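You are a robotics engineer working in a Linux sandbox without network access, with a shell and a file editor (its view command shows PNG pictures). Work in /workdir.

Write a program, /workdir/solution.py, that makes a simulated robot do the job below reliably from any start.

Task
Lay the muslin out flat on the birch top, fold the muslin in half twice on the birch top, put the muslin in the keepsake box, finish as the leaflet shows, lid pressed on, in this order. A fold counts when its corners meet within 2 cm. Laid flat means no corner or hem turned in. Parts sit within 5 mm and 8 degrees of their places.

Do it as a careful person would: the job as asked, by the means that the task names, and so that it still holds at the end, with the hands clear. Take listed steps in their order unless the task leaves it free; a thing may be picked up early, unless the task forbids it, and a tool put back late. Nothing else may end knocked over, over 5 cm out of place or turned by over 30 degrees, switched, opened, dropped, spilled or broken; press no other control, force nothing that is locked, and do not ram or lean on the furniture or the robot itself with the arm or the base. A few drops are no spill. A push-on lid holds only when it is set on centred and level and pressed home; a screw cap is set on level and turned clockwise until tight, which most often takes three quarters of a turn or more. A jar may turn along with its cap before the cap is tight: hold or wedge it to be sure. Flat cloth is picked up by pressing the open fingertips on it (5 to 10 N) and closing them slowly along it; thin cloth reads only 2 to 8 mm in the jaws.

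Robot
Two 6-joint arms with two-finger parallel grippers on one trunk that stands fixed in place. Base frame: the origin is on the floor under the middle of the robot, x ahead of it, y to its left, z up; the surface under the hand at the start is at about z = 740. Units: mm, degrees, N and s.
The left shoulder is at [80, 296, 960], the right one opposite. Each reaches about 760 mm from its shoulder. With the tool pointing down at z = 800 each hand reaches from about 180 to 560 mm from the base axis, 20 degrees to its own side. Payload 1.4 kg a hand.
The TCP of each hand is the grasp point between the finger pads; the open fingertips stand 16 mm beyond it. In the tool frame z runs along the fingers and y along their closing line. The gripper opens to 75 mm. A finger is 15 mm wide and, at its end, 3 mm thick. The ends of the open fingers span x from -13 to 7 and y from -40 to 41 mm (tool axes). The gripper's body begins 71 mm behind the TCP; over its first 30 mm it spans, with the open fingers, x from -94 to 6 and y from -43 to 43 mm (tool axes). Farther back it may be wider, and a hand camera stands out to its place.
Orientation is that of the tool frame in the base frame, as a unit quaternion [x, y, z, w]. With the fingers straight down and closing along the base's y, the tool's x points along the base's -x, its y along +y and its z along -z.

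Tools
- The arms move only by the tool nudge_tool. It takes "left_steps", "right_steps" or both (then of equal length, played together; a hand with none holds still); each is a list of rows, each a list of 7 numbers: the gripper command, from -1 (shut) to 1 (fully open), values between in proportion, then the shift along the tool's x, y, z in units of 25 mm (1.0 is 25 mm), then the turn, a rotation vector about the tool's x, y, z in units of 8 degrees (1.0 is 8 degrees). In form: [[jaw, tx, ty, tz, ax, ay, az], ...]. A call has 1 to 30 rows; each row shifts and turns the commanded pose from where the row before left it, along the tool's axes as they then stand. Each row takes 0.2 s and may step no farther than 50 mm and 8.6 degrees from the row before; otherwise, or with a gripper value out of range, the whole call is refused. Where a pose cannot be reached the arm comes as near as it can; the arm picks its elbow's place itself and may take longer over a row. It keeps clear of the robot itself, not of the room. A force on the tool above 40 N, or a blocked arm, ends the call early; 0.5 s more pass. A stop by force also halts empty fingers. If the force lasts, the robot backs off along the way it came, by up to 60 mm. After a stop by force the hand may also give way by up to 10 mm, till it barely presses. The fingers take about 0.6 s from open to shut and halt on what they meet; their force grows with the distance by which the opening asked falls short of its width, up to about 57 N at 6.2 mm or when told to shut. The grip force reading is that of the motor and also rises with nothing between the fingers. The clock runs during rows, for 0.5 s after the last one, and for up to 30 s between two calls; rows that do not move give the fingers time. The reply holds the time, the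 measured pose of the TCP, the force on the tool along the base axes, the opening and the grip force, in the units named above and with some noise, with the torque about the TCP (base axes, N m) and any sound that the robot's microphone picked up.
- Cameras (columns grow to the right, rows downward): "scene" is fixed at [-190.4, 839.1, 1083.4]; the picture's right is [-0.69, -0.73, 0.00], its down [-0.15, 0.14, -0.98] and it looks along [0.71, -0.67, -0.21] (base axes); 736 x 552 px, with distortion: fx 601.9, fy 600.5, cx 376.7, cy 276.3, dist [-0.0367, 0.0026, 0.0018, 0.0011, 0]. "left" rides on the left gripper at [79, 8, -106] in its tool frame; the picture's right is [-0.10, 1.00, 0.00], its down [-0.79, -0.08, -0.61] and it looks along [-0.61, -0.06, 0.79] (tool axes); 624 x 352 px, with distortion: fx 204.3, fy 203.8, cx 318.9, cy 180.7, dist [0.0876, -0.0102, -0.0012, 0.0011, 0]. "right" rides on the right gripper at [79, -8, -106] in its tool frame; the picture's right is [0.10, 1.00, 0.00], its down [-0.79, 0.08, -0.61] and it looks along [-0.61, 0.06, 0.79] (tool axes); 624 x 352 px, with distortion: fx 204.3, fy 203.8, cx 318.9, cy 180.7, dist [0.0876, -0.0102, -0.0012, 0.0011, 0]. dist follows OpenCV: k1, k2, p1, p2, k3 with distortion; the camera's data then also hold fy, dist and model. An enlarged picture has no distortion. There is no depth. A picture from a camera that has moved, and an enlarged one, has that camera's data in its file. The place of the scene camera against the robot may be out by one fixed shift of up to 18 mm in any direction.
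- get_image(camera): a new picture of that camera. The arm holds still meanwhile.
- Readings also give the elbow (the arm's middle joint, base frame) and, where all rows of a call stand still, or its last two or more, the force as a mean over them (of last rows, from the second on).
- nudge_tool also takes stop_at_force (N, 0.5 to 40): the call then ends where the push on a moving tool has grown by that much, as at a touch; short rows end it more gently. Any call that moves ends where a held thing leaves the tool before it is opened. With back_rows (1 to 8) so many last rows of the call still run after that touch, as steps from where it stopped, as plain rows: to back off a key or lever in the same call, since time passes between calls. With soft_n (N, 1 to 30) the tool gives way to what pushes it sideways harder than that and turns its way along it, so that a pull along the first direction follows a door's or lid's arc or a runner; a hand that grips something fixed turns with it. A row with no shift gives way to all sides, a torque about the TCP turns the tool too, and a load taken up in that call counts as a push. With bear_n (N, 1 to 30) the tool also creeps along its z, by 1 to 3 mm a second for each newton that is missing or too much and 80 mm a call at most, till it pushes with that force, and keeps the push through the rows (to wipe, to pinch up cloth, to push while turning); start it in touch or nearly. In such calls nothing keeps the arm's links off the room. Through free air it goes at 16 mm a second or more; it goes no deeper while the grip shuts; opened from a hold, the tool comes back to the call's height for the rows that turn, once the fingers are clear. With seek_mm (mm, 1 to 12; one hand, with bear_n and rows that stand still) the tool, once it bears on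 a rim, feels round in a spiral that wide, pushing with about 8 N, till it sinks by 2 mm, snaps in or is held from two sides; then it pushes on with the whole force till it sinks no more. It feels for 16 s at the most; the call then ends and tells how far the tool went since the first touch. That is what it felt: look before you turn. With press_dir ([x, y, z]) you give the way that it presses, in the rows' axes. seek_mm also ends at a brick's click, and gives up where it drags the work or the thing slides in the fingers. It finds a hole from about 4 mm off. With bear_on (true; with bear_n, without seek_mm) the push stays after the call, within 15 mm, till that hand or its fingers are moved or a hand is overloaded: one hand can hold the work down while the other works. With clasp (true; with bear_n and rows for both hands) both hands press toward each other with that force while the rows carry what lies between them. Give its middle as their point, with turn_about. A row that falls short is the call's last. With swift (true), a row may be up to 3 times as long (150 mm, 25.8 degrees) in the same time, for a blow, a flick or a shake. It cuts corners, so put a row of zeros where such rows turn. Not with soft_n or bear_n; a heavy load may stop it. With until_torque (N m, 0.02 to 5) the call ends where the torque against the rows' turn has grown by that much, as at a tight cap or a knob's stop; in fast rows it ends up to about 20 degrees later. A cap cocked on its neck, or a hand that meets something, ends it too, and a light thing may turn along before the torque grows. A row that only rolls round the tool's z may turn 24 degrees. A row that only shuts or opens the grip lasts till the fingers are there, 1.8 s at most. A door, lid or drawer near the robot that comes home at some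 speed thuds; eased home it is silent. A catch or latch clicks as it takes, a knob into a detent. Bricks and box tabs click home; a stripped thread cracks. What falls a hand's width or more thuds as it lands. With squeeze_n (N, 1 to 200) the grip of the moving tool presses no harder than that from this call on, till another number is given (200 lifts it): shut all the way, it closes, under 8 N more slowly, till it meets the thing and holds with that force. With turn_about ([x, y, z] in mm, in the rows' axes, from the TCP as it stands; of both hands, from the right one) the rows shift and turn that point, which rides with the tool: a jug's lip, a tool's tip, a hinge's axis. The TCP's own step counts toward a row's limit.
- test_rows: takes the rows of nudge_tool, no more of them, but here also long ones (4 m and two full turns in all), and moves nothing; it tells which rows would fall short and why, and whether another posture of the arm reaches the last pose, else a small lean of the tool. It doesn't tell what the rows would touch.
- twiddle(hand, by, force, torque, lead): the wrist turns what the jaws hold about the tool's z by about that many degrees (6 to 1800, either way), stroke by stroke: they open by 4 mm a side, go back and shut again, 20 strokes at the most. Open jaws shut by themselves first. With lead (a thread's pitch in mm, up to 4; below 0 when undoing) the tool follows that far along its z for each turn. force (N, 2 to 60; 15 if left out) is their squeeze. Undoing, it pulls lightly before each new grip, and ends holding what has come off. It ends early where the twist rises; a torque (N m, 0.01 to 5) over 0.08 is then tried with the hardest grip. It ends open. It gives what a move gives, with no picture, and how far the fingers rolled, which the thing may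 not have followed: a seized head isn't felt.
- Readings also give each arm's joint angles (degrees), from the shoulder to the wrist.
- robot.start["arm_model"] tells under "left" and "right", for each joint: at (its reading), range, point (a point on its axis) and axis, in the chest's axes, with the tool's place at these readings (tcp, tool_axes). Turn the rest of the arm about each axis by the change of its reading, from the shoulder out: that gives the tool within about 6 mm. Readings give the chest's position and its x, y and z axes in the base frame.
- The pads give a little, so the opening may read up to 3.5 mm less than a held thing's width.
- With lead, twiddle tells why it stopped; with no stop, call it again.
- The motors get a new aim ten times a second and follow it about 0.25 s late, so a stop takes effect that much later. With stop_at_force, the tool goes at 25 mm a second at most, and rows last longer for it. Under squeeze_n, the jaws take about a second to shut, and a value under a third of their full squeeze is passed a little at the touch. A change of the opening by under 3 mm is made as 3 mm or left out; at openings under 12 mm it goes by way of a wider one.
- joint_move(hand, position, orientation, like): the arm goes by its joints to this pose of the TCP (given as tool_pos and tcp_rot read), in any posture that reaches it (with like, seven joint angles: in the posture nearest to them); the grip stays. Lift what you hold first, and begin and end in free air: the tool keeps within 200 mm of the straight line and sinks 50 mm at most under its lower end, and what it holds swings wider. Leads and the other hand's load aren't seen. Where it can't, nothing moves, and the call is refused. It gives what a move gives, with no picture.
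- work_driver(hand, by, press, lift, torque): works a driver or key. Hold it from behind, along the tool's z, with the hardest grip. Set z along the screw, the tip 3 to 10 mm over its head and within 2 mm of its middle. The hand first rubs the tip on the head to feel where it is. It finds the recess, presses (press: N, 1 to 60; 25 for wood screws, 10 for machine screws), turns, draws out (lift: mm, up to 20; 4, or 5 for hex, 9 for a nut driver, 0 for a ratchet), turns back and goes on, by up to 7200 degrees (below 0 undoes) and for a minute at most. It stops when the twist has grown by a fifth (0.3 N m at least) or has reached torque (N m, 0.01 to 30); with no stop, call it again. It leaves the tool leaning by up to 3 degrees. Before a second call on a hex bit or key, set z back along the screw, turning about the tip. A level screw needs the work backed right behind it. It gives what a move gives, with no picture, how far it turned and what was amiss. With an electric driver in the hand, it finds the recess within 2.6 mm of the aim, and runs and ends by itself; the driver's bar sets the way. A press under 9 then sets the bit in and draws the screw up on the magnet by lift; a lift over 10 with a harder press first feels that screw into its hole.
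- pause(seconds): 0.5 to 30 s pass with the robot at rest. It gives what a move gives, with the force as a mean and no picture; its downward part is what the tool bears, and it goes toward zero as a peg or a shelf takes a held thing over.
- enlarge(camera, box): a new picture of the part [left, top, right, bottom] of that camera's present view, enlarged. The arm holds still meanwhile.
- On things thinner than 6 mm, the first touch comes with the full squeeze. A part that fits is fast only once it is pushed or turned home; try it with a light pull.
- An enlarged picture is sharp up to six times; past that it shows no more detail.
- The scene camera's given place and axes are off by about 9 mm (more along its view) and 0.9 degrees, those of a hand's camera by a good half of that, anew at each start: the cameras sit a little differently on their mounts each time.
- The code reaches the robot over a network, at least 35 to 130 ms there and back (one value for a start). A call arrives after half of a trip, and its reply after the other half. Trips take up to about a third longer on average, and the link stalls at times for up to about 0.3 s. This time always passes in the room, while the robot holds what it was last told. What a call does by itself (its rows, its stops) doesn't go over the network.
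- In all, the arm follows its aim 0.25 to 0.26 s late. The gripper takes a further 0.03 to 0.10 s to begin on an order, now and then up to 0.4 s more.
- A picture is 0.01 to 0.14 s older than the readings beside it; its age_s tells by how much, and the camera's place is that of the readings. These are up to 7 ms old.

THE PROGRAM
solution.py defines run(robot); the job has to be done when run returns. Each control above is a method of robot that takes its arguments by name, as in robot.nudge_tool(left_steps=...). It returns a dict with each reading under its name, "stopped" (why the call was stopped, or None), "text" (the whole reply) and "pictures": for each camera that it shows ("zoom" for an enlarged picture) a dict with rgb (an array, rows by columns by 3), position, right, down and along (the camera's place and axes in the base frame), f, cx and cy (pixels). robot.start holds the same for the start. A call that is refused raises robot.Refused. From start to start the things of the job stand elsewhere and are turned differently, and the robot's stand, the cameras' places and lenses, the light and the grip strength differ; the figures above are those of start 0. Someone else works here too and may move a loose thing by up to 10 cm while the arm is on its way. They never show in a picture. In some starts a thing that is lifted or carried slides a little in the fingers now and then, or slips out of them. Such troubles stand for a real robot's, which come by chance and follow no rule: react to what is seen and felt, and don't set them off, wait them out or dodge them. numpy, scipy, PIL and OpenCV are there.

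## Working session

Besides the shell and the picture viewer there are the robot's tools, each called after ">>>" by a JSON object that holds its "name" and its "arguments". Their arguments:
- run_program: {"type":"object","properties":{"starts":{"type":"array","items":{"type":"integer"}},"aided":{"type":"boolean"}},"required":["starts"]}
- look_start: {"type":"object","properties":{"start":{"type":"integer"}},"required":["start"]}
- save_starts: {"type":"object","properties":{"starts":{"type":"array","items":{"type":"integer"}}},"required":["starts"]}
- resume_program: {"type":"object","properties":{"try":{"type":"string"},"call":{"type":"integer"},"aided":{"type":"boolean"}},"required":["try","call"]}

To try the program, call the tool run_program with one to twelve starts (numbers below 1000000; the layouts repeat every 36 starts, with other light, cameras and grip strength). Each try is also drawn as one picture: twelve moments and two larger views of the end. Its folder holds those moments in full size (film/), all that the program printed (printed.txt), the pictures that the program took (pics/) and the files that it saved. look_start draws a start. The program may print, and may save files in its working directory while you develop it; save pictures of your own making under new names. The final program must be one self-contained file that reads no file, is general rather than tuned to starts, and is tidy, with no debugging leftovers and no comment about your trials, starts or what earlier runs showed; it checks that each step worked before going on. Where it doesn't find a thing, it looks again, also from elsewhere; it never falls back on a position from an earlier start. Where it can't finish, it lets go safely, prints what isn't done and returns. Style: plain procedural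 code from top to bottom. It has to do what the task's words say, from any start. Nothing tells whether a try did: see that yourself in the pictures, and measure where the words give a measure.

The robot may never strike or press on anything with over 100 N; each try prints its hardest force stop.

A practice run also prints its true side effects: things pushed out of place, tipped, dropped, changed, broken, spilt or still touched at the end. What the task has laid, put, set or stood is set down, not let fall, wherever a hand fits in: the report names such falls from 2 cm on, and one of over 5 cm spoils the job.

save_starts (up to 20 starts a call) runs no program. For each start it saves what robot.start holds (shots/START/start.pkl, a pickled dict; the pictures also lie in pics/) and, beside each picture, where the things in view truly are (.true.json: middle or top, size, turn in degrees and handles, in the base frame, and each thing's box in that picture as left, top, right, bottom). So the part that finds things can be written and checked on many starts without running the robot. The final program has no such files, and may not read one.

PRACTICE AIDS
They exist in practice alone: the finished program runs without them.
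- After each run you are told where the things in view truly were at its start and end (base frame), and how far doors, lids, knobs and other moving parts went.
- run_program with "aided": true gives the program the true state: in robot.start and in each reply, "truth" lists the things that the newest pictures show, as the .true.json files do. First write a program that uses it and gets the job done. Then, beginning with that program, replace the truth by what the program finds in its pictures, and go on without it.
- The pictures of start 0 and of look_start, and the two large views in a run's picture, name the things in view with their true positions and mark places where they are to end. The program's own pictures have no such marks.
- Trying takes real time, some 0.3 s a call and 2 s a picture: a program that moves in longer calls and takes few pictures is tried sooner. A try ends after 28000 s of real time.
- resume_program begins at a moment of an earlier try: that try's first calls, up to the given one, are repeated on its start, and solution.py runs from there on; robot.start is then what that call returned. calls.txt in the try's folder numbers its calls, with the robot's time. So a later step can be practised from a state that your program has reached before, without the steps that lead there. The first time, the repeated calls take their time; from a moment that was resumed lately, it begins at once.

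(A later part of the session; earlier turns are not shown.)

```bash
cd /workdir; cat src/p3_cloth.py
```

```text
# ---------------------------------------------------------------- room for the hands

MUSLIN = 271.
RING = np.array([[-44, 0, 0] + 50 * heading(a) for a in range(0, 360, 30)])
HAND_SHAPE = np.vstack([RING - z * Z for z in (71, 120, 166)]
                       + [[[x, y, z] for x in (55, 100) for y in (-28, 28) for z in (-95, -125)]]
                       + [[[x, y, z] for x, z in ((0, FINGERTIP), (0, -12), (0, -40), (-35, -25), (-65, -50)) for y in (-30, 30)]])
OBSTACLES = (('box', (104, 104, 70)), ('lid', (108, 108, 20)), ('lid', (20, 20, 48)), ('tray', (28, 100, 20)))


def clear(pose, margin=10):
    """Whether a hand in that pose stays off the box, the lid and the tray."""
    return not any(np.all(abs((placed(HAND_SHAPE, pose) - THINGS[name][0]) @ THINGS[name][1]) < np.add(size, margin), 1).any()
                   for name, size in OBSTACLES)


def apart(poses):
    left, right = (placed(HAND_SHAPE, poses[hand]) for hand in HANDS)
    return np.linalg.norm(left[:, None] - right, axis=-1).min() > 45


def lane(forward=0., left=0., z=TABLE):
    """A point of the free lane between box and lid, measured from the middle of its near end."""
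    return at_height(STATE['lane'] + [forward, left, 0], z)


# ---------------------------------------------------------------- seeing the muslin

def muslin_outline(views, middle):
    """Points 2 mm apart round the part of the table that some view shows green and none shows bare."""
    grid = ground(middle, (640, 840), TABLE + 2, 1.5)
    pixels = [project(view, grid) for view in views]
    green, wood = (np.any([sample(colour(view, name), at) > 0 for view, at in zip(views, pixels)], 0)
                   for name in ('green', 'wood'))
    mask = cv2.morphologyEx(np.uint8(green & ~wood), cv2.MORPH_OPEN, np.ones((3, 3), np.uint8))
    contours = cv2.findContours(mask, cv2.RETR_EXTERNAL, cv2.CHAIN_APPROX_NONE)[0]
    if not contours or max(map(cv2.contourArea, contours)) < 1500:
        return None
    cells = max(contours, key=cv2.contourArea)[:, 0]
    points = grid[cells[:, 1], cells[:, 0], :2]
    points = (points + np.roll(points, 1, 0) + np.roll(points, -1, 0)) / 3
    run = np.r_[0, np.cumsum(distance(points[1:], points[:-1]))]
    along = np.arange(0, run[-1], 2)
    return np.stack([np.interp(along, run, points[:, 0]), np.interp(along, run, points[:, 1]), 0 * along + TABLE], 1)


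def see_muslin():
    for height, aside in ((1020, 150), (1100, 260)):
        move_both({hand: leaning(hand, lane(120, aside * SIDE[hand], height), downward(-80 * SIDE[hand], 12))
                   for hand in HANDS}, jaw=75, rest=2)
        views = [picture(hand) for hand in HANDS]
        edge = muslin_outline(views, lane(120))
        if edge is not None:
            grid = ground(lane(300), (200, 500), TABLE + 5, 5.)
            pink = np.any([sample(colour(view, 'pink'), project(view, grid)) > 0 for view in views], 0)
            STATE['shirt'] = grid[cv2.erode(np.uint8(pink), np.ones((2, 2), np.uint8)) > 0]
            return views, edge
    raise RuntimeError('the muslin is not to be seen')


def spread(edge):
    """The share of the muslin's area that its outline covers."""
    return cv2.contourArea(np.float32(edge[:, :2])) / MUSLIN ** 2


def tips(views, edge):
    """The outline's tips: place, way inward, and doubt that it is a free corner, which is sharp and unshaded."""
    def angles(steps):
        a, b = ((np.roll(edge, s, 0) - edge)[:, :2] @ [1, 1j] for s in (steps, -steps))
        return np.degrees(np.angle(a / b)) % 360, np.angle(a / abs(a) + b / abs(b), deg=True)

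    (wide, inward), (fine, _) = angles(15), angles(5)
    if np.mean(wide) > 180:
        wide, fine = 360 - wide, 360 - fine
    sharpest = np.min([np.roll(wide + fine, s) for s in range(-12, 13)], 0)
    grid = ground(edge.mean(0), (460, 460), TABLE + 2, 2.)
    mask = cv2.fillPoly(np.zeros(grid.shape[:2], np.uint8), [np.int32((edge - grid[0, 0])[:, 1::-1] / 2 + .5)], 1)
    inside = grid[cv2.erode(mask, np.ones((5, 5), np.uint8)) > 0]
    levels = [sample(view['rgb'][..., 1], project(view, inside)) for view in views]
    light = np.min([level / (np.percentile(level, 70) + .01) for level in levels], 0)
    found = []
    for i in np.nonzero((wide + fine == sharpest) & (wide < 140))[0]:
        shade = 1 - np.percentile(np.r_[light[distance(inside, edge[i]) < 40], 1], 5)
        doubt = max(wide[i] - 95, 0) / 20 + max(fine[i] - 120, 0) / 30 + 3 * np.clip(shade - .1, 0, .5)
        found.append((edge[i], heading(inward[i]), doubt))
    return found


def rectangle(edge):
    """The pose, length and width of the rectangle that encloses the outline."""
    middle, size, yaw = cv2.minAreaRect(np.float32(edge[:, :2]))
    size = np.array(size if abs(wrap(yaw, 180)) < 45 else size[::-1])
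    return (at_height(middle, TABLE), turn(wrap(yaw, 90) * Z)), size


def corners(edge):
    """Where the outline's four sides would meet: place, way inward, and how far the outline falls short of it."""
    pose, size = rectangle(edge)
    local, sides, found = ((edge - pose[0]) @ pose[1])[:, :2], {}, {}
    for axis in (0, 1):
        for sign in (-1, 1):
            points = local[(sign * local[:, axis] > size[axis] / 4) & (abs(local[:, 1 - axis]) < size[1 - axis] * .4)]
            line = cv2.fitLine(np.float32(points), cv2.DIST_L1, 0, .01, .01).ravel()
            sides[axis, sign] = np.cross([*line[2:], 1], [*(line[2:] + line[:2]), 1])
    for end in (-1, 1):
        for hand in HANDS:
            meeting = np.cross(sides[0, end], sides[1, SIDE[hand]])
            point, inward = placed([*meeting[:2] / meeting[2], 0], pose), -unit(pose[1] @ [end, SIDE[hand], 0])
            found[end, hand] = point, inward, np.min((edge - point) @ inward)
    return found


def is_square(edge):
    size = rectangle(edge)[1]
    return spread(edge) > .85 and size.min() > MUSLIN - 20 and size.max() < MUSLIN + 25


# ---------------------------------------------------------------- handling the muslin

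LAY = [(70, 296), (45, 294), (22, 290), (8, 284), (0, 278), (0, 274), (0, 272), (0, 272), (0, 272), (25, 265),
       (50, 258), (78, 249), (106, 236), (135, 217), (163, 192), (191, 162), (219, 131), (247, 99), (275, 68)]
LEAN = 30.
FIRST_FOLD = [(0, 165), (0, 165), (0, 151), (12, 143), (30, 137), (50, 131), (70, 124), (90, 115), (110, 103),
              (130, 88), (150, 69), (170, 47), (186, 27)]
SECOND_FOLD = [(0, 150), (0, 150), (4, 134), (16, 124), (34, 116), (54, 109), (74, 102), (94, 94), (114, 84), (134, 70),
               (152, 54), (169, 36), (185, 18)]


def pinch_pose(hand, spot, yaw, pitch):
    rotation = downward(yaw, pitch)
    pose = spot - rotation @ [np.clip(pitch, -5, 5), 0, FINGERTIP], rotation
    fits = reachable(hand, pose, 5) and reachable(hand, (pose[0] + 25 * Z, rotation), 2) and clear(pose)
    return pose if fits and np.all(distance(STATE['shirt'], spot) > 45) else None


def corner_pinch(hand, tip, yaw, pitch, depth):
    """The pose in which one finger lands inside that tip and the other at its edge, so that the edge rides up."""
    point, inward = tip[:2]
    closing = heading(yaw + 90) * np.sign(heading(yaw + 90) @ inward)
    return pinch_pose(hand, point + 20 * inward + (depth - 14) * closing, yaw, pitch)


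def facing_poses(pose_for, axis=90.):
    """Of the poses that pose_for(hand, yaw, pitch) offers, those in which the hands best face each other."""
    options = {}
    for hand in HANDS:
        tries = [(2 * splay ** 2 + pitch ** 2, pose_for(hand, axis - 90 - 88 * SIDE[hand] + splay, pitch))
                 for splay in (-45, -30, -15, 0, 15, 30, 45) for pitch in range(8, 45, 6)]
        options[hand] = [option for option in tries if option[1]]
    pairs = [(a + b, {'left': left, 'right': right}) for a, left in options['left'] for b, right in options['right']]
    return next((poses for _, poses in sorted(pairs, key=lambda pair: pair[0]) if apart(poses)), None)


def pair_poses(ends, depth):
    return facing_poses(lambda hand, yaw, pitch: corner_pinch(hand, ends[hand], yaw, pitch, depth),
                        bearing(ends['left'][0] - ends['right'][0]))


def single_pose(hand, spot, closing):
    """The most upright pose with the fingers' ends at that spot, closing about along that way."""
    tries = [(splay, pitch, flip) for splay in (0, -15, 15, -30, 30) for pitch in range(-16, 41, 8) for flip in (-90, 90)]
    for splay, pitch, flip in sorted(tries, key=lambda option: 9 * option[0] ** 2 + option[1] ** 2):
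        yaw = bearing(closing) + flip + splay
        pose = abs(wrap(yaw - azimuth(hand, spot))) < 100 and pinch_pose(hand, spot, yaw, pitch)
        if pose:
            return pose
    return None


def holding(hand):
    return JAW[hand] == 0 and opening(hand) > .5


def lift(hands, height, **options):
    return move_both({hand: raised(hand, aimed(hand), height) for hand in hands}, **options)


def press_down(hands):
    """Lowers the hands from just above the table until they have stopped on it and press."""
    lift(hands, -22, step=6)
    for _ in range(3):
        heights = {hand: where(hand)[0][2] for hand in hands}
        lift(hands, -7, step=6)
        hands = [hand for hand in hands if where(hand)[0][2] < heights[hand] - 2.5]
        if not hands:
            return


def pinch(poses, width=38., middle=None):
    """Presses the open fingertips on the cloth and closes them along it. True if every hand holds some.

    A hand that comes up empty tries once more, nearer to middle if that is given.
    """
    move_both({hand: raised(hand, pose, 100) for hand, pose in poses.items()}, jaw=width)
    for again in (0, 1):
        near = {}
        for hand, (position, rotation) in poses.items():
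            inward = 0 if middle is None else rotation[:, 1] * np.sign((middle - position) @ rotation[:, 1])
            if not holding(hand):
                near[hand] = position + 9 * again * inward + 14 * Z, rotation
        if again:
            grip(near, width)
        if not move_both(near, step=25):
            break
        home_in(near, 2, 3)
        aims = {hand: aimed(hand) for hand in near}
        press_down(near)
        grip(near, 0)
        move_both(aims, step=12)
        if all(map(holding, poses)):
            return True
    grip(poses, 60)
    lift(poses, 110, step=30)
    return False


def let_go(hands, away):
    """Opens the fingers a little and draws them off the cloth that way and up."""
    grip(hands, 30)
    paths = {}
    for hand in hands:
        position, rotation = aimed(hand)
        paths[hand] = [leaning(hand, position + run * away + rise * Z, rotation)
                       for run, rise in ((8, 6), (16, 14), (22, 26), (25, 45), (25, 75), (25, 110))]
    play(paths)


def abreast(middle, half, lean=0., axis=90.):
    """Poses of the hands facing each other across middle, with the fingers leant forward as far as they can be."""
    poses, least = {}, int(np.clip((120 - half) * .55, 8, 42))
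    for hand in HANDS:
        point, yaw = middle + SIDE[hand] * half * heading(axis), axis - 90 - 85 * SIDE[hand]
        tries = ((point, turn(-angle * heading(axis)) @ downward(yaw, pitch)) for angle in np.arange(lean, -1, -3)
                 for pitch in range(least, least + (23 if point[2] < 800 and not lean else 1), 2))
        poses[hand] = (next((pose for pose in tries if reachable(hand, pose, 5)), None)
                       or leaning(hand, point, downward(yaw, least)))
    return poses


def glide(poses, **options):
    return play({hand: [pair[hand] for pair in poses] for hand in HANDS}, **options)


def span():
    return distance(where('left')[0], where('right')[0])


def hang(tension):
    """Lifts the muslin and draws the hands apart until it is taut between them. Gives half of their distance."""
    lift(HANDS, 45)
    first = {hand: aimed(hand) for hand in HANDS}
    start, axis = (first['left'][0] + first['right'][0]) / 2, bearing(first['left'][0] - first['right'][0])
    half, end, poses = min(span() / 2, 120), lane(215, 0, TABLE + 292), []
    last = abreast(end, half)
    for part in np.linspace(0, 1, 11)[1:]:
        middle = at_height(start + part * (end - start), start[2] + part ** .6 * (end[2] - start[2]))
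        poses.append({hand: leaning(hand, middle + SIDE[hand] * half * heading(axis + part * (90 - axis)),
                                    between(first[hand], last[hand], part)[1]) for hand in HANDS})
    glide(poses, rest=1)
    lag = min(2 * half - span(), 0)
    while half < 136 and 2 * half - span() < tension + lag and all(map(holding, HANDS)):
        half += 5
        move_both(abreast(end, half))
    return span() / 2


def lay(half):
    """Lets the hanging muslin down while the hands draw it toward the robot, so that its lower hem trails."""
    glide([abreast(lane(335 - run, 0, TABLE + z), half, LEAN * np.clip((run - 100) / 120, 0, 1)) for run, z in LAY])
    poses = abreast(lane(39, 0, TABLE + 44), half - 4, LEAN)
    move_both(poses, step=15)
    home_in(poses, 4, 1)
    let_go(HANDS, -X)


def best_pair(views, edge, dice, avoid, depth):
    """Pinch poses on the two tips that most likely are neighbouring corners, and the side where the cloth lies."""
    found, options = tips(views, edge), []
    for left in found:
        for right in found:
            gap = left[0] - right[0]
            length = np.linalg.norm(gap)
            if not 70 < length < 300 or abs(bearing(gap) - 90) > 85:
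                continue
            across = np.cross(edge - left[0], gap)[:, 2] / length
            trail = np.sign(across.mean())
            cost = (left[2] + right[2] + min(across.max(), -across.min()) / 30 + abs(bearing(gap) - 90) / 90
                    + min(abs(length - 262) / 35, 2.5) + dice() + avoid.get(trail, 0))
            options.append((cost, {'left': left, 'right': right}, trail))
    for _, ends, trail in sorted(options, key=lambda option: option[0]):
        poses = pair_poses(ends, depth)
        if poses:
            return poses, trail
    return None, 0


def drop_in_lane(hand):
    """Carries what one hand holds of the muslin over the lane and lets it down there."""
    rotation = downward(-40 * SIDE[hand])
    lift([hand], 150)
    move(hand, *(leaning(hand, lane(x, y * SIDE[hand], z), rotation)
                 for x, y, z in ((200, 0, 1080), (220, -30, 1020), (160, 20, 900), (60, 70, 790))), step=30)
    let_go([hand], 0 * X)


def nearer_hand(point):
    """The hand on that point's side of the lane; the other one is moved out of its way."""
    hand = HANDS[int(point[1] < lane()[1])]
    park(HANDS[hand == 'left'])
    return hand


def fetch_muslin(views, edge, dice, depth):
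    """Takes the muslin by one tip and brings it into the lane."""
    for point, inward, _ in sorted(tips(views, edge), key=lambda tip: tip[2] + distance(tip[0], lane(130)) / 100 + dice()):
        hand = nearer_hand(point)
        pose = single_pose(hand, point + (12 + depth) * inward, inward)
        if pose:
            return pinch({hand: pose}, middle=edge.mean(0)) and drop_in_lane(hand)
    raise RuntimeError('the muslin lies out of reach')


def shake_out(edge, poses):
    """Hangs the muslin between the hands and lays it down again. True if both hands kept their hold."""
    if not pinch(poses, middle=edge.mean(0)):
        return False
    half = hang(8 if is_square(edge) else 12)
    held = [hand for hand in HANDS if holding(hand)]
    if len(held) == 2:
        lay(half)
    elif held:
        park(HANDS[held[0] == 'left'], jaw=75)
        drop_in_lane(held[0])
    return len(held) == 2


def smooth_corner(edge, key):
    """Pins the muslin with one hand and strokes a corner outward with the other, which opens a flap on top."""
    point, inward, gap = corners(edge)[key]
    hand, pin = key[1], HANDS[key[1] == 'left']
    spots, stroke = {hand: point + (2 * gap + 25) * inward, pin: point + 260 * inward}, -(2 * gap + 33) * inward

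    def pose_for(which, yaw, pitch):
        free = which == pin or pinch_pose(hand, spots[hand] + stroke, yaw, pitch)
        return free and pinch_pose(which, spots[which], yaw, pitch)

    poses = facing_poses(pose_for)
    if not poses:
        return
    move_both({which: raised(which, pose, 100) for which, pose in poses.items()}, jaw=0)
    near = {which: (pose[0] + 14 * Z, pose[1]) for which, pose in poses.items()}
    if move_both(near, step=25):
        home_in(near, 3, 2)
        press_down(HANDS)
        heights = {hand: where(hand)[0][2] - STATE['stroke'], pin: aimed(pin)[0][2] - 8}
        move_both({which: (at_height(aimed(which)[0], z), aimed(which)[1]) for which, z in heights.items()}, step=6)
        shift(hand, stroke, step=7)
    lift(HANDS, 100, step=25)


def in_lane(edge):
    middle, rotation = rectangle(edge)[0]
    return np.all(abs(middle - lane(160)) < [45, 35, 1]) and abs(bearing(rotation[:, 0])) < 16


def flatten(stuck=0):
    """Works on the muslin until it lies flat in the lane, and gives its outline then."""
    dice, before, smoothed, near_cost = np.random.default_rng(stuck), 0, False, 1.5
    for attempt in range(STATE.get("tries", 30)):
        views, edge = see_muslin()
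        stuck, before = stuck + 1 if spread(edge) < before + .04 else stuck * (attempt == 0), spread(edge)
        poses = None
        if is_square(edge):
            found = corners(edge)
            turned = [key for key in found if found[key][2] > 8 + attempt * .3]
            if not turned and spread(edge) > .97 - attempt * .0015 and in_lane(edge):
                return edge
            if turned and not smoothed and spread(edge) > .91:
                for key in turned:
                    smooth_corner(edge, key)
                smoothed = True
                continue
            poses = pair_poses({hand: (point + max(gap - 6, 0) * inward, inward)
                                for hand in HANDS for point, inward, gap in [found[1, hand]]}, 4)
        depth = 4 + 22 * (stuck > 1 and stuck % 2 == 0 and spread(edge) < .7)
        poses = poses or best_pair(views, edge, lambda: dice.random() * min(stuck, 3), {1: near_cost}, depth)[0]
        if not poses or stuck % 5 == 4 and spread(edge) < .7:
            fetch_muslin(views, edge, dice.random, depth)
        elif shake_out(edge, poses):
            near_cost, smoothed = 2.5, False
    raise RuntimeError('the muslin does not lie flat')


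def fold_once(edge):
    """Lifts the muslin by its middle line, so that it hangs double, and lays it down. True if the hands kept hold."""
    found, trail = corners(edge), STATE['trail']
    spots = {hand: (found[-1, hand][0] + found[1, hand][0]) / 2 for hand in HANDS}
    across = unit(spots['left'] - spots['right'])
    poses = facing_poses(lambda hand, yaw, pitch: pinch_pose(hand, spots[hand] - 14 * SIDE[hand] * across, yaw, pitch),
                         bearing(across))
    if not poses or not pinch(poses):
        return False
    half, middle = span() / 2 + 3, (spots['left'] + spots['right']) / 2
    move_both(abreast(middle + 60 * Z, half, 0, bearing(across)), step=25)
    start = 125 + 105 * trail
    glide([abreast(middle + part * (lane(start) - middle) + z * Z, half, 0, 90 + (1 - part) * (bearing(across) - 90))
           for part, z in ((0, 100), (.1, 135), (.4, 160), (.7, 165))]
          + [abreast(lane(start - trail * run, 0, TABLE + z), half) for run, z in FIRST_FOLD])
    held = all(map(holding, HANDS))
    let_go(HANDS, -trail * X)
    return held


def fold_again(edge):
    """Lifts the strip by its middle with one hand and lays it down toward the box. True if the hand kept hold."""
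    found, trail = corners(edge), STATE['trail']
    crease, hem = ((found[end, 'left'][0] + found[end, 'right'][0]) / 2 for end in (-trail, trail))
    spot = crease + STATE['inset'] * unit(hem - crease)
    park('right')
    grasp = single_pose('left', spot, found[-trail, 'left'][0] - found[-trail, 'right'][0])
    if not grasp or not pinch({'left': grasp}, 73):
        return False
    start = at_height([spot[0], lane()[1] - 130], TABLE)
    way = [(spot + part * (start - spot) + z * Z, 0) for part, z in ((0, 40), (0, 75), (0, 110), (.1, 140), (.4, 150), (.7, 150))]
    way += [(start + [0, run, z], run / 6) for run, z in SECOND_FOLD]
    play({'left': [leaning('left', ends - rotation @ [0, 0, FINGERTIP], rotation)
                   for ends, lean in way for rotation in [downward(0, 0, -lean)]]})
    held = holding('left')
    let_go(['left'], Y)
    return held


def stow_muslin(edge):
    """Takes the folded muslin by its last crease, draws it over the rim and lays it in the front of the box."""
    found = corners(edge)
    near, far = found[-1, 'left'][0], found[1, 'left'][0]
    inward = np.cross(unit(far - near), Z)
    park('right')
    grasp = single_pose('left', (near + far) / 2 + 8 * inward, inward)
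    if not grasp or not pinch({'left': grasp}, 50, edge.mean(0)):
        return False
    box = THINGS['box']
    way = [(grasp[0] + [0, y, z], grasp[1]) for y, z in ((10, 50), (20, 110), (40, 165))]
    way += [(placed([-20, y, z], box), box[1] @ downward())
            for y, z in ((-130, 190), (-60, 170), (0, 125), (40, 80), (62, 36))]
    move('left', *(leaning('left', *pose) for pose in way), step=22)
    held = holding('left')
    grip(['left'], 24)
    lift(['left'], 110, step=30)
    return held
```

```bash
cd /workdir; cat src/p2_see.py; cat dev/c4.py dev/x1.py dev/x2.py dev/x3.py dev/e26.py dev/e27.py dev/dbg.py dev/mk.sh
```

```text
# ---------------------------------------------------------------- pictures

BALANCE = {}                                        # colour gains that give the wood one hue in both cameras
MOUNT = {}                                          # each camera's given pose in its tool's axes


def balance_colours(hand, rgb):
    pixels = cv2.blur(rgb.astype(np.float32), (3, 3)).reshape(-1, 3) + 4
    red, blue = np.log(pixels[:, 0] / pixels[:, 1]), np.log(pixels[:, 2] / pixels[:, 1])
    warm = (pixels[:, 0] > 70) & (red > .1) & (blue < -.2)
    warm &= blue < np.median(blue[warm])
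    gains = np.exp([.17 - np.median(red[warm]), 0, -.33 - np.median(blue[warm])])
    BALANCE[hand] = (gains / np.median(pixels[warm, 1])).astype(np.float32)


def as_view(hand, shot):
    position, rotation = reading(hand)
    axes = np.array([shot['right'], shot['down'], shot['along']]).T
    return {'hand': hand, 'rgb': shot['rgb'] * BALANCE[hand], 'joints': joints(hand, reading(hand)),
            'mount': (rotation.T @ (shot['position'] - position), rotation.T @ axes),
            'focal': np.array([shot['f'], shot.get('fy', shot['f'])]), 'centre': np.array([shot['cx'], shot['cy']]),
            'dist': np.array(shot.get('dist', np.zeros(5)), float)}


def picture(hand):
    return as_view(hand, STATE['robot'].get_image(camera=hand)['pictures'][hand])


def camera(view, error=None, play_in_joints=0):
    error = ERROR[view['hand']] if error is None else error
    position, rotation = true_pose(view['hand'], view['joints'] + play_in_joints, error)
    return position + rotation @ (view['mount'][0] + error[6:9]), rotation @ view['mount'][1] @ turn(error[9:12])


def project(view, points, eye=None):
    """Where points show in the picture; far outside it for those that the lens does not take in."""
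    position, rotation = eye or camera(view)
    local = (points - position) @ rotation
    u, v = np.moveaxis(local[..., :2] / np.maximum(local[..., 2:], 1e-3), -1, 0)
    k1, k2, p1, p2, k3 = view['dist']
    r = np.minimum(u * u + v * v, 6)
    gain = 1 + r * (k1 + r * (k2 + r * k3))
    bent = [u * gain + 2 * p1 * u * v + p2 * (r + 2 * u * u), v * gain + p1 * (r + 2 * v * v) + 2 * p2 * u * v]
    return np.stack(bent, -1) * view['focal'] + view['centre']


def sample(image, pixels, outside=0.):
    return map_coordinates(image, [pixels[..., 1], pixels[..., 0]], order=1, cval=outside, output=float)


def colour(view, name):
    """A map of the picture that is positive where it shows that colour."""
    if name not in view:
        r, g, b = np.moveaxis(cv2.GaussianBlur(view['rgb'], (0, 0), .7) + .03, -1, 0)
        red, blue = np.log(r / g), np.log(b / g)
        view[name] = {
            'dark': lambda: .36 - np.maximum(np.maximum(r, g), b),
            'blue': lambda: np.minimum(blue - red - .12, blue + .02),
            'green': lambda: np.minimum(-red - .04, .04 - blue),
            'red': lambda: red - blue / 2 - .62,
            'pink': lambda: np.minimum(red - .28, blue + .08),
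            'wood': lambda: np.minimum(np.minimum(red - .03, .4 - red), -blue - .14),
            'white': lambda: .16 - np.hypot(red - .01, blue + .02),
        }[name]()
        if name != 'dark':
            view[name] = np.minimum(view[name], .1 - colour(view, 'dark'))
    return view[name]


def ground(middle, size, z, step):
    """A level grid of points about middle; its rows go along x and its columns along y."""
    spans = [middle[i] + np.arange(-size[i] / 2, size[i] / 2 + step / 2, step) for i in range(2)]
    xs, ys = np.meshgrid(*spans, indexing='ij')
    return np.dstack([xs, ys, np.full_like(xs, z)])


# ---------------------------------------------------------------- fitting shapes to outlines

def cuboid(size, bottom=0., spacing=6.):
    """Points on a cuboid's edges, each with the edge's direction and the normals of its two faces."""
    low, high = np.array([[-size[0] / 2, -size[1] / 2, bottom], [size[0] / 2, size[1] / 2, bottom + size[2]]])
    axes, edges = np.eye(3), []
    for along, a, b in ((0, 1, 2), (1, 0, 2), (2, 0, 1)):
        for sign_a, sign_b in ((-1, -1), (-1, 1), (1, -1), (1, 1)):
            corner = np.where(axes[a] * sign_a + axes[b] * sign_b > 0, high, low)
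            for run in np.arange(spacing / 2, size[along] - 1, spacing):
                edges.append([corner + axes[along] * run, axes[along], axes[a] * sign_a, axes[b] * sign_b])
    return np.array(edges)


BOX_SIZE, LID_SIZE = (208., 208., 70.), (216., 216., 20.)
BOX_EDGES, LID_EDGES = cuboid(BOX_SIZE), cuboid(LID_SIZE)


def outline(view, edges, pose, eye):
    """Those edge points that bound the shape in this view: the points, their pixels and outward normals."""
    points = placed(edges[:, 0], pose)
    along, face_a, face_b = (edges[:, i] @ pose[1].T for i in (1, 2, 3))
    pixels = project(view, points, eye)
    keep = np.sum((eye[0] - points) * face_a, 1) * np.sum((eye[0] - points) * face_b, 1) < 0
    keep &= np.all((pixels > 4) & (pixels < np.array(view['rgb'].shape[1::-1]) - 5), 1)
    points, pixels = points[keep], pixels[keep]
    normals = (project(view, points + along[keep], eye) - pixels)[:, ::-1] * [1, -1]
    outward = project(view, points + (face_a + face_b)[keep], eye) - pixels
    normals *= (np.sign(np.sum(normals * outward, 1)) / np.linalg.norm(normals, axis=1))[:, None]
    return edges[keep, 0], pixels, normals


def borders(view, expected, inner, outer, weights, reach):
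    """Moves each outline point along its normal to where the inner colour meets an outer one."""
    points, pixels, normals = expected
    offsets = np.arange(-reach - 2.5, reach + 2.6, .5)
    line = pixels[:, None] + offsets[:, None] * normals[:, None]
    level = sample(view['rgb'] @ np.float32(weights), line)
    fall = level[:, 3:-7] - level[:, 7:-3]
    beyond = np.max([sample(colour(view, name), line) for name in outer], 0)
    valid = (sample(colour(view, inner), line)[:, :-10] > 0) & (beyond[:, 10:] > 0) & (fall > .05)
    offsets, rows = offsets[5:-5], np.arange(len(points))[:, None]
    best = np.argmax(fall * valid * (1 - .4 * abs(offsets) / reach), 1)[:, None]
    near = np.clip(best + np.arange(-2, 3), 0, len(offsets) - 1)
    share = np.maximum(fall[rows, near] - fall[rows, best] / 2, 1e-9)
    found = pixels + normals * (np.sum(offsets[near] * share, 1) / share.sum(1))[:, None]
    keep = valid[rows, best].ravel()
    return points[keep], found[keep], normals[keep]


def blue_borders(view, edges, pose, eye, reach):
    return borders(view, outline(view, edges, pose, eye), 'blue', ('wood', 'white'), (-1, 0, 1), reach)


def gaps(view, seen, pose, eye):
    points, pixels, normals = seen
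    return np.sum((project(view, placed(points, pose), eye) - pixels) * normals, 1)


def improve(misfit, x, scale):
    """One least-squares step. misfit gives gaps, of which the wide ones count less, and doubts in units of one."""
    gap, doubt = misfit(x)
    errors = np.r_[gap, doubt]
    slopes = np.array([np.concatenate(misfit(x + nudge)) - errors for nudge in np.eye(len(x)) * 1e-3]) / 1e-3
    weights = np.r_[.3 / (scale ** 2 + gap ** 2), np.ones(len(doubt))]
    return x - np.linalg.solve((slopes * weights) @ slopes.T, slopes @ (weights * errors))


def nudged(pose, change):
    return pose[0] + change[:3], turn(change[3:6]) @ pose[1]


# ---------------------------------------------------------------- calibration

CALIBRATION_POSES = {                               # x, y, z, yaw, pitch, roll
    'left': [(290, 340, 990, -60, 30, 0), (290, 200, 1020, -80, -10, 20), (310, 280, 890, -80, 0, 30),
             (310, 120, 890, -60, 10, 30), (290, -30, 960, 20, -15, -10), (300, 70, 890, 40, -10, -30),
             (310, 340, 920, 70, -20, -30)],
    'right': [(290, -170, 890, -60, -20, 20), (300, 10, 890, -30, 0, -10), (320, 0, 950, 0, 10, 0),
              (380, -10, 960, 30, 10, 10), (300, -90, 900, 70, 30, -20), (260, -270, 970, 80, 20, 0),
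              (290, -300, 900, 30, 20, 20)]}
FINGER_ENDS = np.array([[5.3, -39.8, FINGERTIP], [5.3, 39.8, FINGERTIP]])


def square_matches(view, grid, step):
    """For each yaw and place on the grid, how well a blue square of the lid's size fits the view there."""
    pixels = project(view, grid)
    evidence = np.float32(sample(colour(view, 'blue'), pixels) > 0) - (sample(colour(view, 'wood'), pixels) > 0)
    local = ground((0, 0), (360, 360), 0, step)
    matches = []
    for yaw in range(0, 90, 5):
        size = np.max(abs(local @ turn(yaw * Z)), -1)
        pattern = np.float32(size < 108) - 1.5 * np.float32((size > 112) & (size < 135))
        matches.append(cv2.filter2D(evidence, -1, pattern / np.sum(size < 108), borderType=cv2.BORDER_CONSTANT))
    return np.array(matches)


def rough_squares(views):
    """Rough poses of the two blue squares on the table: the box, which stands to the left, and the lid."""
    grid = ground((380, 0), (560, 1160), TABLE + 40, 8.)
    matches = np.array([square_matches(view, grid, 8.) for view in views])
    total, poses = np.maximum(matches.max(1), 0).sum(0), []
    for _ in range(2):
        middle = grid.reshape(-1, 3)[total.argmax()]
        yaw = 5. * np.maximum(matches[:, :, distance(grid, middle) < 50].max(2), 0).sum(0).argmax()
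        poses.append((at_height(middle, TABLE), turn(wrap(yaw, 90) * Z)))
        total[distance(grid, middle) < 210] = 0
    return sorted(poses, key=lambda pose: -pose[0][1])


def finger_ends(views):
    """The pixels of the open fingers' ends, which stand still while the background changes."""
    zoom = 4
    level = np.percentile([view['rgb'][..., 0] for view in views], 70, axis=0).astype(np.float32)
    level = cv2.resize(level, None, fx=zoom, fy=zoom, interpolation=cv2.INTER_CUBIC)
    ends = []
    for guess in project(views[0], FINGER_ENDS, views[0]['mount']):
        left, top = ((guess - 30) * zoom).astype(int)
        window = level[top:top + 60 * zoom, left:left + 60 * zoom]
        dark = np.uint8(window < (np.percentile(window, 3) + np.percentile(window, 65)) / 2)
        _, labels, stats, _ = cv2.connectedComponentsWithStats(dark)
        rows, columns = np.nonzero(labels == 1 + stats[1:, 4].argmax())
        ends.append([columns[rows <= rows.min() + zoom].mean() + left, rows.min() + top])
    return (np.array(ends) + .5) / zoom - .5


def fit_arms(views):
    """Finds both arms' errors, and the poses of box and lid, that explain all views. Gives the worst view's gap."""
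    rough = rough_squares(views)
    own = {hand: [view for view in views if view['hand'] == hand] for hand in HANDS}
    ends = {hand: finger_ends(own[hand]) for hand in HANDS}
    arm = [.7, .7, 1, 2.5, 2.5, 2.5, 6, 6, 6, .4, .4, .4, 15, 6, 4]
    backlash = [.2, .08, .08, .15, .15, .15] * len(views)
    spread = np.r_[arm, arm, [50, 50, .7, .01, .01, 15], [50, 50, 6, 2, 2, 15], backlash]
    x = np.zeros(len(spread))

    def unpack(x):
        errors = {'left': x[:15], 'right': x[15:30]}
        eyes = [camera(view, errors[view['hand']], play) for view, play in zip(views, x[42:].reshape(-1, 6))]
        return errors, [nudged(rough[0], x[30:36]), nudged(rough[1], x[36:42])], eyes

    def arm_doubts(hand, error):
        """The fingers' ends show where they are, and the readings are right within millimetres at rest."""
        view, q = own[hand][0], joints(hand, rest_pose(hand))
        eye = view['mount'][0] + error[6:9], view['mount'][1] @ turn(error[9:12])
        return np.r_[(project(view, FINGER_ENDS, eye) - ends[hand]).ravel() / .6,
                     (true_pose(hand, q, error)[0] - tool_pose(hand, q)[0]) / 4]

    def view_gaps(x):
        _, poses, eyes = unpack(x)
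        return [np.concatenate([gaps(view, part, pose, eye) for part, pose in zip(both, poses)])
                for view, both, eye in zip(views, seen, eyes)]

    def misfit(x):
        return np.concatenate(view_gaps(x)), np.r_[x / spread, arm_doubts('left', x[:15]), arm_doubts('right', x[15:30])]

    for reach in (40, 30, 22, 15, 9, 5, 3, 3):
        _, poses, eyes = unpack(x)
        seen = [[blue_borders(view, edges, pose, eye, reach) for edges, pose in zip((BOX_EDGES, LID_EDGES), poses)]
                for view, eye in zip(views, eyes)]
        x = improve(misfit, x, reach / 5)
    errors, (THINGS['box'], THINGS['lid']), _ = unpack(x)
    ERROR.update(errors)
    return max(np.median(abs(gap)) if len(gap) > 15 else np.inf for gap in view_gaps(x))


def calibrate():
    for _ in range(3):
        views = []
        for hand in HANDS:
            ERROR[hand] = np.zeros(15)
            park(hand, jaw=75)
        for hand in HANDS:
            for pose in CALIBRATION_POSES[hand]:
                move(hand, (np.array(pose[:3], float), downward(*pose[3:])), rest=2)
                views.append(picture(hand))
            park(hand)
        if fit_arms(views) < .5:
            return
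    raise RuntimeError('the box and its lid were not found')


def begin(robot):
    STATE.update(robot=robot, reply=robot.start)
    for hand in HANDS:
        AIM[hand], JAW[hand] = reading(hand), 75.
        balance_colours(hand, robot.start['pictures'][hand]['rgb'])
        MOUNT[hand] = as_view(hand, robot.start['pictures'][hand])['mount']
def lid_aside():
    box = THINGS['box'][0]; picture('right'); pos = at_height(T('keepsake lid'), THINGS['lid'][0][2]); rot = THINGS['lid'][1]; yaw = wrap(bearing(rot[:, 0]), 90)
    x = max(box[0] - 65, 265); y = box[1] - 560
    for n in ('toy brick', 'tooth tin'):
        if T(n)[0] < x + 108 + 38: y = max(y, T(n)[1] + 108 + 40)
    for _ in range(2):
        pose = pitched('right', pos + 25 * Z, (10 + yaw / 2) if x > 290 else 82 + yaw)
        move('right', raised('right', pose, 45), jaw=55); picture('right'); pos = at_height(T('keepsake lid'), pos[2])
    home_in({'right': raised('right', pose, 45)}, 3)
    move('right', pose, step=20); home_in({'right': pose}); grip(['right'], 0)
    goal = np.array([x, y, pose[0][2]]), turn(-yaw * Z) @ pose[1]
    move('right', raised('right', pose, 40), raised('right', goal, 40), step=25); home_in({'right': raised('right', goal, 40)}, 4)
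    shift('right', -48 * Z, step=15); grip(['right'], 55); shift('right', 60 * Z); say('lid', goal[0], T('keepsake lid'), DBG['truth']['keepsake lid']['yaw'])
    THINGS['lid'] = at_height(goal[0], 746), np.eye(3)
def prepare(robot):
    begin(robot); calibrate(); STATE['home'] = THINGS['box']; b = THINGS['box'][0]; STATE['misses'] = 0
    THINGS['tray'] = at_height(T('little tray'), 746), turn(wrap(DBG['truth']['little tray']['yaw'] + 90, 180) * Z)
    y = max(b[1] - 225, placed([[-28, 100, 0], [28, 100, 0]], THINGS['tray'])[:, 1].max() + 170)
    STATE['lane'] = np.array([max(b[0] - 105, 255), y, TABLE])
    for _ in range(3):
        lid_aside(); park('right'); picture('right')
        if distance(T('keepsake lid'), THINGS['lid'][0]) < 15: break
        THINGS['lid'] = THINGS['lid'][0], turn(DBG['truth']['keepsake lid']['yaw'] * Z)
    pass; slide_box(np.array([b[0], y + 288, TABLE])); park('left')
def grips(): return [(opening(h), STATE['reply'][h + '_grip_force']) for h in HANDS]
def logged(name, after=None):
    f = globals()[name]
    def g(*a, **k):
        r = f(*a, **k); (after or (lambda r, *a, **k: say(' ', name, '->', r, [x for x in a if isinstance(x, (tuple, bool, int, float, np.floating))])))(r, *a, **k); return r
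    globals()[name] = g
def _seen(r):
    views, edge = r; STATE['n'] = STATE.get('n', -1) + 1; muslin('look %d' % STATE['n']); mark('look%d' % STATE['n'])
    say('   area %.2f' % spread(edge), 'size', rectangle(edge)[1], *(('gaps', np.array([c[2] for c in corners(edge).values()]).round(), 'off', off_square(edge)) if is_square(edge) or STATE.get('folding') else ('tips', [(t[0][:2].round().astype(int).tolist(), round(float(t[2]), 1)) for t in tips(views, edge)])))
logged('see_muslin', _seen)
logged('pinch', lambda r, p, *a, **k: say('  pinch', r, grips(), *[(q[0].round(), round(bearing(-q[1][:, 0])), round(np.degrees(np.arccos(-q[1][2, 2])))) for q in p.values()]))
logged('hang', lambda r, *a: (say('  span %.0f' % span(), grips()), muslin('hang')))
logged('best_pair', lambda r, *a: say('  side', r[1]))
for n in ('shake_out', 'pull_corner', 'fetch_muslin', 'fold_once', 'fold_again', 'smooth_corner', 'stow_muslin'):
    if n in globals(): logged(n)
_grip = grip
def grip(hands, *w, **k):
    _grip(hands, *w, **k)
    if w[-1] == 0: say('   shut', [opening(h) for h in hands])
def meet(tag):
    C = np.array(DBG['truth']['muslin']['own_corners']); D = np.linalg.norm(C[:, None] - C, axis=-1); muslin(tag); say('MEET', tag, D[np.triu_indices(4, 1)].round())
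def off_square(edge):
    C = np.array(DBG['truth']['muslin']['own_corners']); return np.array([np.linalg.norm(C - c[0] - Z, axis=1).min() for c in corners(edge).values()]).round()
logged('press_down', lambda r, hands: say('   pressed', [(round(where(h)[0][2] - 756), round(aimed(h)[0][2] - where(h)[0][2])) for h in hands]))
def start_no(robot):
    return STARTS[round(float(robot.start['pictures']['scene']['position'][0]), 1)]
def T(name): return np.array(DBG['truth'][name]['centre'])
def slide_box(to):
    pos, rot = THINGS['box']; yaw = wrap(bearing(rot[:, 0]), 90)
    pose = pitched('left', placed([-10, -102, 52], THINGS['box']), yaw)
    move('left', raised('left', pose, 45), jaw=30); home_in({'left': raised('left', pose, 45)}, 4)
    move('left', pose, step=20); grip(['left'], 0); state('left', 'box held')
    goal = (pose[0] + at_height(to - pos, 0), pose[1]); move('left', corrected('left', goal, 1), step=15); home_in({'left': goal})
    THINGS['box'] = pos + at_height(where('left')[0] - pose[0], 0), rot
    grip(['left'], 30); shift('left', 50 * Z); say('box', THINGS['box'][0], T('keepsake box'))
def lid_aside():
    box = THINGS['box'][0]; pos, rot = THINGS['lid']; yaw = wrap(bearing(rot[:, 0]), 90)
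    x = max(box[0] - 65, 235); y = box[1] - 560
    for n in ('toy brick', 'tooth tin'):
        if T(n)[0] < x + 108 + 38: y = max(y, T(n)[1] + 108 + 40)
    pose = pitched('right', placed([0, 0, 25], THINGS['lid']), 10 + yaw / 2)
    move('right', raised('right', pose, 45), jaw=55); home_in({'right': raised('right', pose, 45)}, 3)
    move('right', pose, step=20); home_in({'right': pose}); grip(['right'], 0); state('right', 'lid held')
    goal = np.array([x, y, pose[0][2]]), turn(-yaw * Z) @ pose[1]
    move('right', raised('right', pose, 40), raised('right', goal, 40), step=25); home_in({'right': raised('right', goal, 40)}, 4)
    shift('right', -48 * Z, step=15); state('right', 'lid down'); grip(['right'], 55); shift('right', 60 * Z); say('lid', goal[0], T('keepsake lid'), DBG['truth']['keepsake lid']['yaw'])
def prepare(robot):
    begin(robot); calibrate(); STATE['home'] = THINGS['box']; b = THINGS['box'][0]
    STATE['mid'] = b[1] - 228; STATE['near'] = max(b[0] - 90, 245)
    lid_aside(); park('right'); slide_box(b + 55 * Y); park('left')
def zoom_at(hand, p, half=40):
    v = picture(hand); u = project(v, np.array(p, float)); b = np.clip([u[0] - half, u[1] - half * .56, u[0] + half, u[1] + half * .56], 0, [623, 351, 623, 351])
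    as_view(hand, STATE['robot'].enlarge(camera=hand, box=[int(x) for x in b])['pictures']['zoom'])
def tip_pose(h, p, z, yaw): return next(filter(None, (pinch_pose(h, at_height(p, TABLE + z), yaw, k) for k in (0, 8, 16, 24, 32, 40))))
def gaze(h, p, yaw, pitch=20, back=60, half=70):
    R = downward(yaw, pitch); move(h, leaning(h, p + R @ [-25, 0, -back], R), jaw=75, rest=2); zoom_at(h, p, half)
def shake(hands, v, n):
    rows = {}
    for h in hands:
        d = AIM[h][1].T @ np.array(v, float) / 25; rows[h + '_steps'] = [[-1, *(s * d).tolist(), 0, 0, 0] for s in [1, -1] * n] + [[-1, 0, 0, 0, 0, 0, 0]] * 4
    STATE['reply'] = STATE['robot'].nudge_tool(swift=True, **rows)
def down_at(h, p, z, yaw, jaw=0):
    move(h, tip_pose(h, p, 60, yaw), jaw=jaw); move(h, tip_pose(h, p, 10, yaw), step=20); home_in({h: tip_pose(h, p, 10, yaw)}, 1.5)
    shift(h, (z - 10) * Z, step=5); state(h, 'down')
def inspect(tag, k):
    picture('right'); c = muslin(tag)[k]; h = 'left' if c[1] > lane()[1] else 'right'
    move(h, leaning(h, c + [0, -25 * SIDE[h], 75], downward(-80 * SIDE[h], 5)), jaw=75, rest=2); zoom_at(h, c, 90); muslin('   seen'); shift(h, 80 * Z)
def slope(h): return round(float(np.degrees(np.arcsin(where(h)[1][2, 1]))), 2)
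def variant(options):
    import os
    for i in range(len(options)):
        try: os.mkdir(f'/workdir/dev/q/{i}'); return options[i]
        except FileExistsError: pass
        except Exception as e: say('no queue', e); return options[0]
def pinch2(poses, width=38., press=12.):
    move_both({hand: raised(hand, pose, 100) for hand, pose in poses.items()}, jaw=width)
    near = {hand: (pose[0] + 14 * Z, pose[1]) for hand, pose in poses.items()}
    log = lambda t: say('  ', t, [(slope(h), where(h)[0] - poses[h][0]) for h in poses], grips())
    move_both(near, step=25); home_in(near, 1.5, 3); log('near')
    lift(poses, -14 - press, step=6); log('pressed')
    grip(poses, 0); log('shut')
    lift(poses, 14 + press, step=12); log('up')
    return all(map(holding, poses))
def main(robot):
    s = start_no(robot); prepare(robot); i = [0, 8, 22, 26, 31, 29, 14, 5, 15, 33].index(s)
    STATE.update(stroke=(4, 0)[i // 2 % 2], tries=16, trail=(1, -1)[i % 2], inset=(46, 54, 62)[i % 3]); say('variant', STATE['stroke'], STATE['trail'], STATE['inset'])
    edge = flatten(); say('FLAT'); mark('flat'); STATE['folding'] = 1
    for name, f in (('once', fold_once), ('twice', fold_again)):
        for _ in range(3):
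            before = spread(edge); ok = f(edge); views, edge = see_muslin()
            if ok or spread(edge) < before * .9: break
        meet(name); mark(name)
    for _ in range(3):
        if stow_muslin(edge): break
        views, edge = see_muslin()
    move('left', leaning('left', placed([-20, 0, 200], THINGS['box']), downward(0, 10)), jaw=75, rest=2); picture('left'); meet('stowed'); mark('stowed')
def main(robot):
    restore(robot, BLOB); inset, width = variant([(68, 73), (85, 73), (105, 73), (68, 58)]); say('variant', inset, width); STATE['folding'] = 1
    picture('left'); views, edge = see_muslin(); meet('start')
    found, trail = corners(edge), STATE['trail']
    crease, hem = ((found[end, 'left'][0] + found[end, 'right'][0]) / 2 for end in (-trail, trail))
    spot = crease + inset * unit(hem - crease)
    move('right', leaning('right', spot + [150, -170, 90], downward(125, 30)))
    grasp = single_pose('left', spot, found[-trail, 'left'][0] - found[-trail, 'right'][0])
    pinch({'left': grasp}, width); zoom_at('right', spot + 20 * Z, 75); muslin('pinched')
    start = at_height([spot[0], lane()[1] - 130], TABLE)
    go = lambda way: play({'left': [leaning('left', ends - rotation @ [0, 0, FINGERTIP], rotation) for ends, lean in way for rotation in [downward(0, 0, -lean)]]})
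    go([(spot + z * Z, 0) for z in (40, 75, 110, 140, 150, 150)]); zoom_at('right', spot + 95 * Z, 125); muslin('hang'); say(where('left')[0]); park('right')
    go([(spot + part * (start - spot) + 150 * Z, 0) for part in (.1, .4, .7)] + [(start + [0, run, z], run / 6) for run, z in SECOND_FOLD])
    picture('left'); muslin('laid'); let_go(['left'], Y)
    views, edge = see_muslin(); meet('twice'); mark('twice')


# ================= development layer
import pickle, time, traceback
np.set_printoptions(precision=1, suppress=True, linewidth=220)
DBG = {'views': [], 'calls': 0, 'truth': {}, 'marks': {}}
def say(*a):
    if 'out' not in DBG: DBG['out'] = open('out.txt', 'w')
    print(f"[{DBG['calls']} t{STATE['reply']['time_s']:.0f}]", *a, file=DBG['out'], flush=True)
def callers(): return [f.name for f in traceback.extract_stack() if f.name not in ('<module>', 'run', 'main', 'call', 'callers', 'as_view', 'picture', '<listcomp>', 'play')][-5:]
class Proxy:
    def __init__(self, robot): self.robot = robot; self.start = robot.start; self.Refused = robot.Refused; self.note(robot.start)
    def note(self, r):
        if 'truth' in r: DBG['truth'].update({t['name']: t for t in r['truth']})
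    def __getattr__(self, name):
        def call(**k):
            try: r = getattr(self.robot, name)(**k)
            except self.Refused as e: say('  REFUSED', name, str(e)[:200], callers()); raise
            DBG['calls'] += 1; self.note(r)
            if name in ('nudge_tool', 'joint_move', 'pause'):
                odd = [l[:230] for l in r['text'].split('\n') if not l.startswith(('left_', 'right_', 'chest', 'time_s', 'truth', 'head', 'stops so far')) and 'joints allow' not in l]
                if odd: say('  !!', name, odd, callers(), *[(h, joints(h, AIM[h]), np.array(r[h + '_joint angles'])) for h in HANDS if h + '_steps' in k])
            return r
        return call
_as_view = as_view
def as_view(hand, shot):
    v = _as_view(hand, shot)
    DBG['views'].append(dict({k: w for k, w in v.items() if k != 'rgb'}, png=cv2.imencode('.png', shot['rgb'])[1], gain=BALANCE[hand], call=DBG['calls'],
        tag=callers(), truth=dict(DBG['truth']), things=dict(THINGS), jaw=JAW.get(hand), t=STATE['reply']['time_s']))
    return v
def muslin(tag=''):
    m = DBG['truth'].get('muslin', {})
    say(tag, 'muslin', ' '.join(f'({c[0]:.0f},{c[1]:.0f},{c[2] - 740:.0f})' for c in m.get('own_corners', [])), m.get('lies_open'), m.get('top_z'), {k: v for k, v in m.items() if 'fold' in k})
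    return np.array(m.get('own_corners'))
def state(hand, tag=''):
    r = STATE['reply']; say(' ', tag, hand, where(hand)[0], 'aim', aimed(hand)[0], 'F', r.get(hand + '_mean force', r[hand + '_wrist_force']), 'w', opening(hand), r[hand + '_grip_force'])
def mark(name):
    DBG['marks'][name] = pickle.dumps(dict(call=DBG['calls'], AIM=AIM, JAW=JAW, ERROR=ERROR, THINGS=THINGS, BALANCE=BALANCE, MOUNT=MOUNT, STATE={k: v for k, v in STATE.items() if k not in ('robot', 'reply')})); say('MARK', name)
def restore(robot, blob):
    d = pickle.loads(blob); STATE.update(robot=robot, reply=robot.start)
    for k in ('AIM', 'JAW', 'ERROR', 'THINGS', 'BALANCE', 'MOUNT', 'STATE'): globals()[k].update(d[k])
def run(robot):
    t = time.time()
    try: main(Proxy(robot))
    except Exception: say(traceback.format_exc()); print('EXC', traceback.format_exc().split('\n')[-2])
    finally:
        say('end; real', round(time.time() - t))
        pickle.dump(dict(views=DBG['views'], error=ERROR, things=THINGS, mount=MOUNT, marks=DBG['marks'], state={k: v for k, v in STATE.items() if k not in ('robot', 'reply')}, extra=DBG.get('extra')), open('log.pkl', 'wb'))
cd /workdir; cat src/p[1-8]*.py > dev/sol.py; F=""; for n in "$@"; do F="$F dev/$n.py"; done; cat dev/sol.py dev/dbg.py dev/x0.py $F > solution.py; python3 -m py_compile solution.py; date
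```

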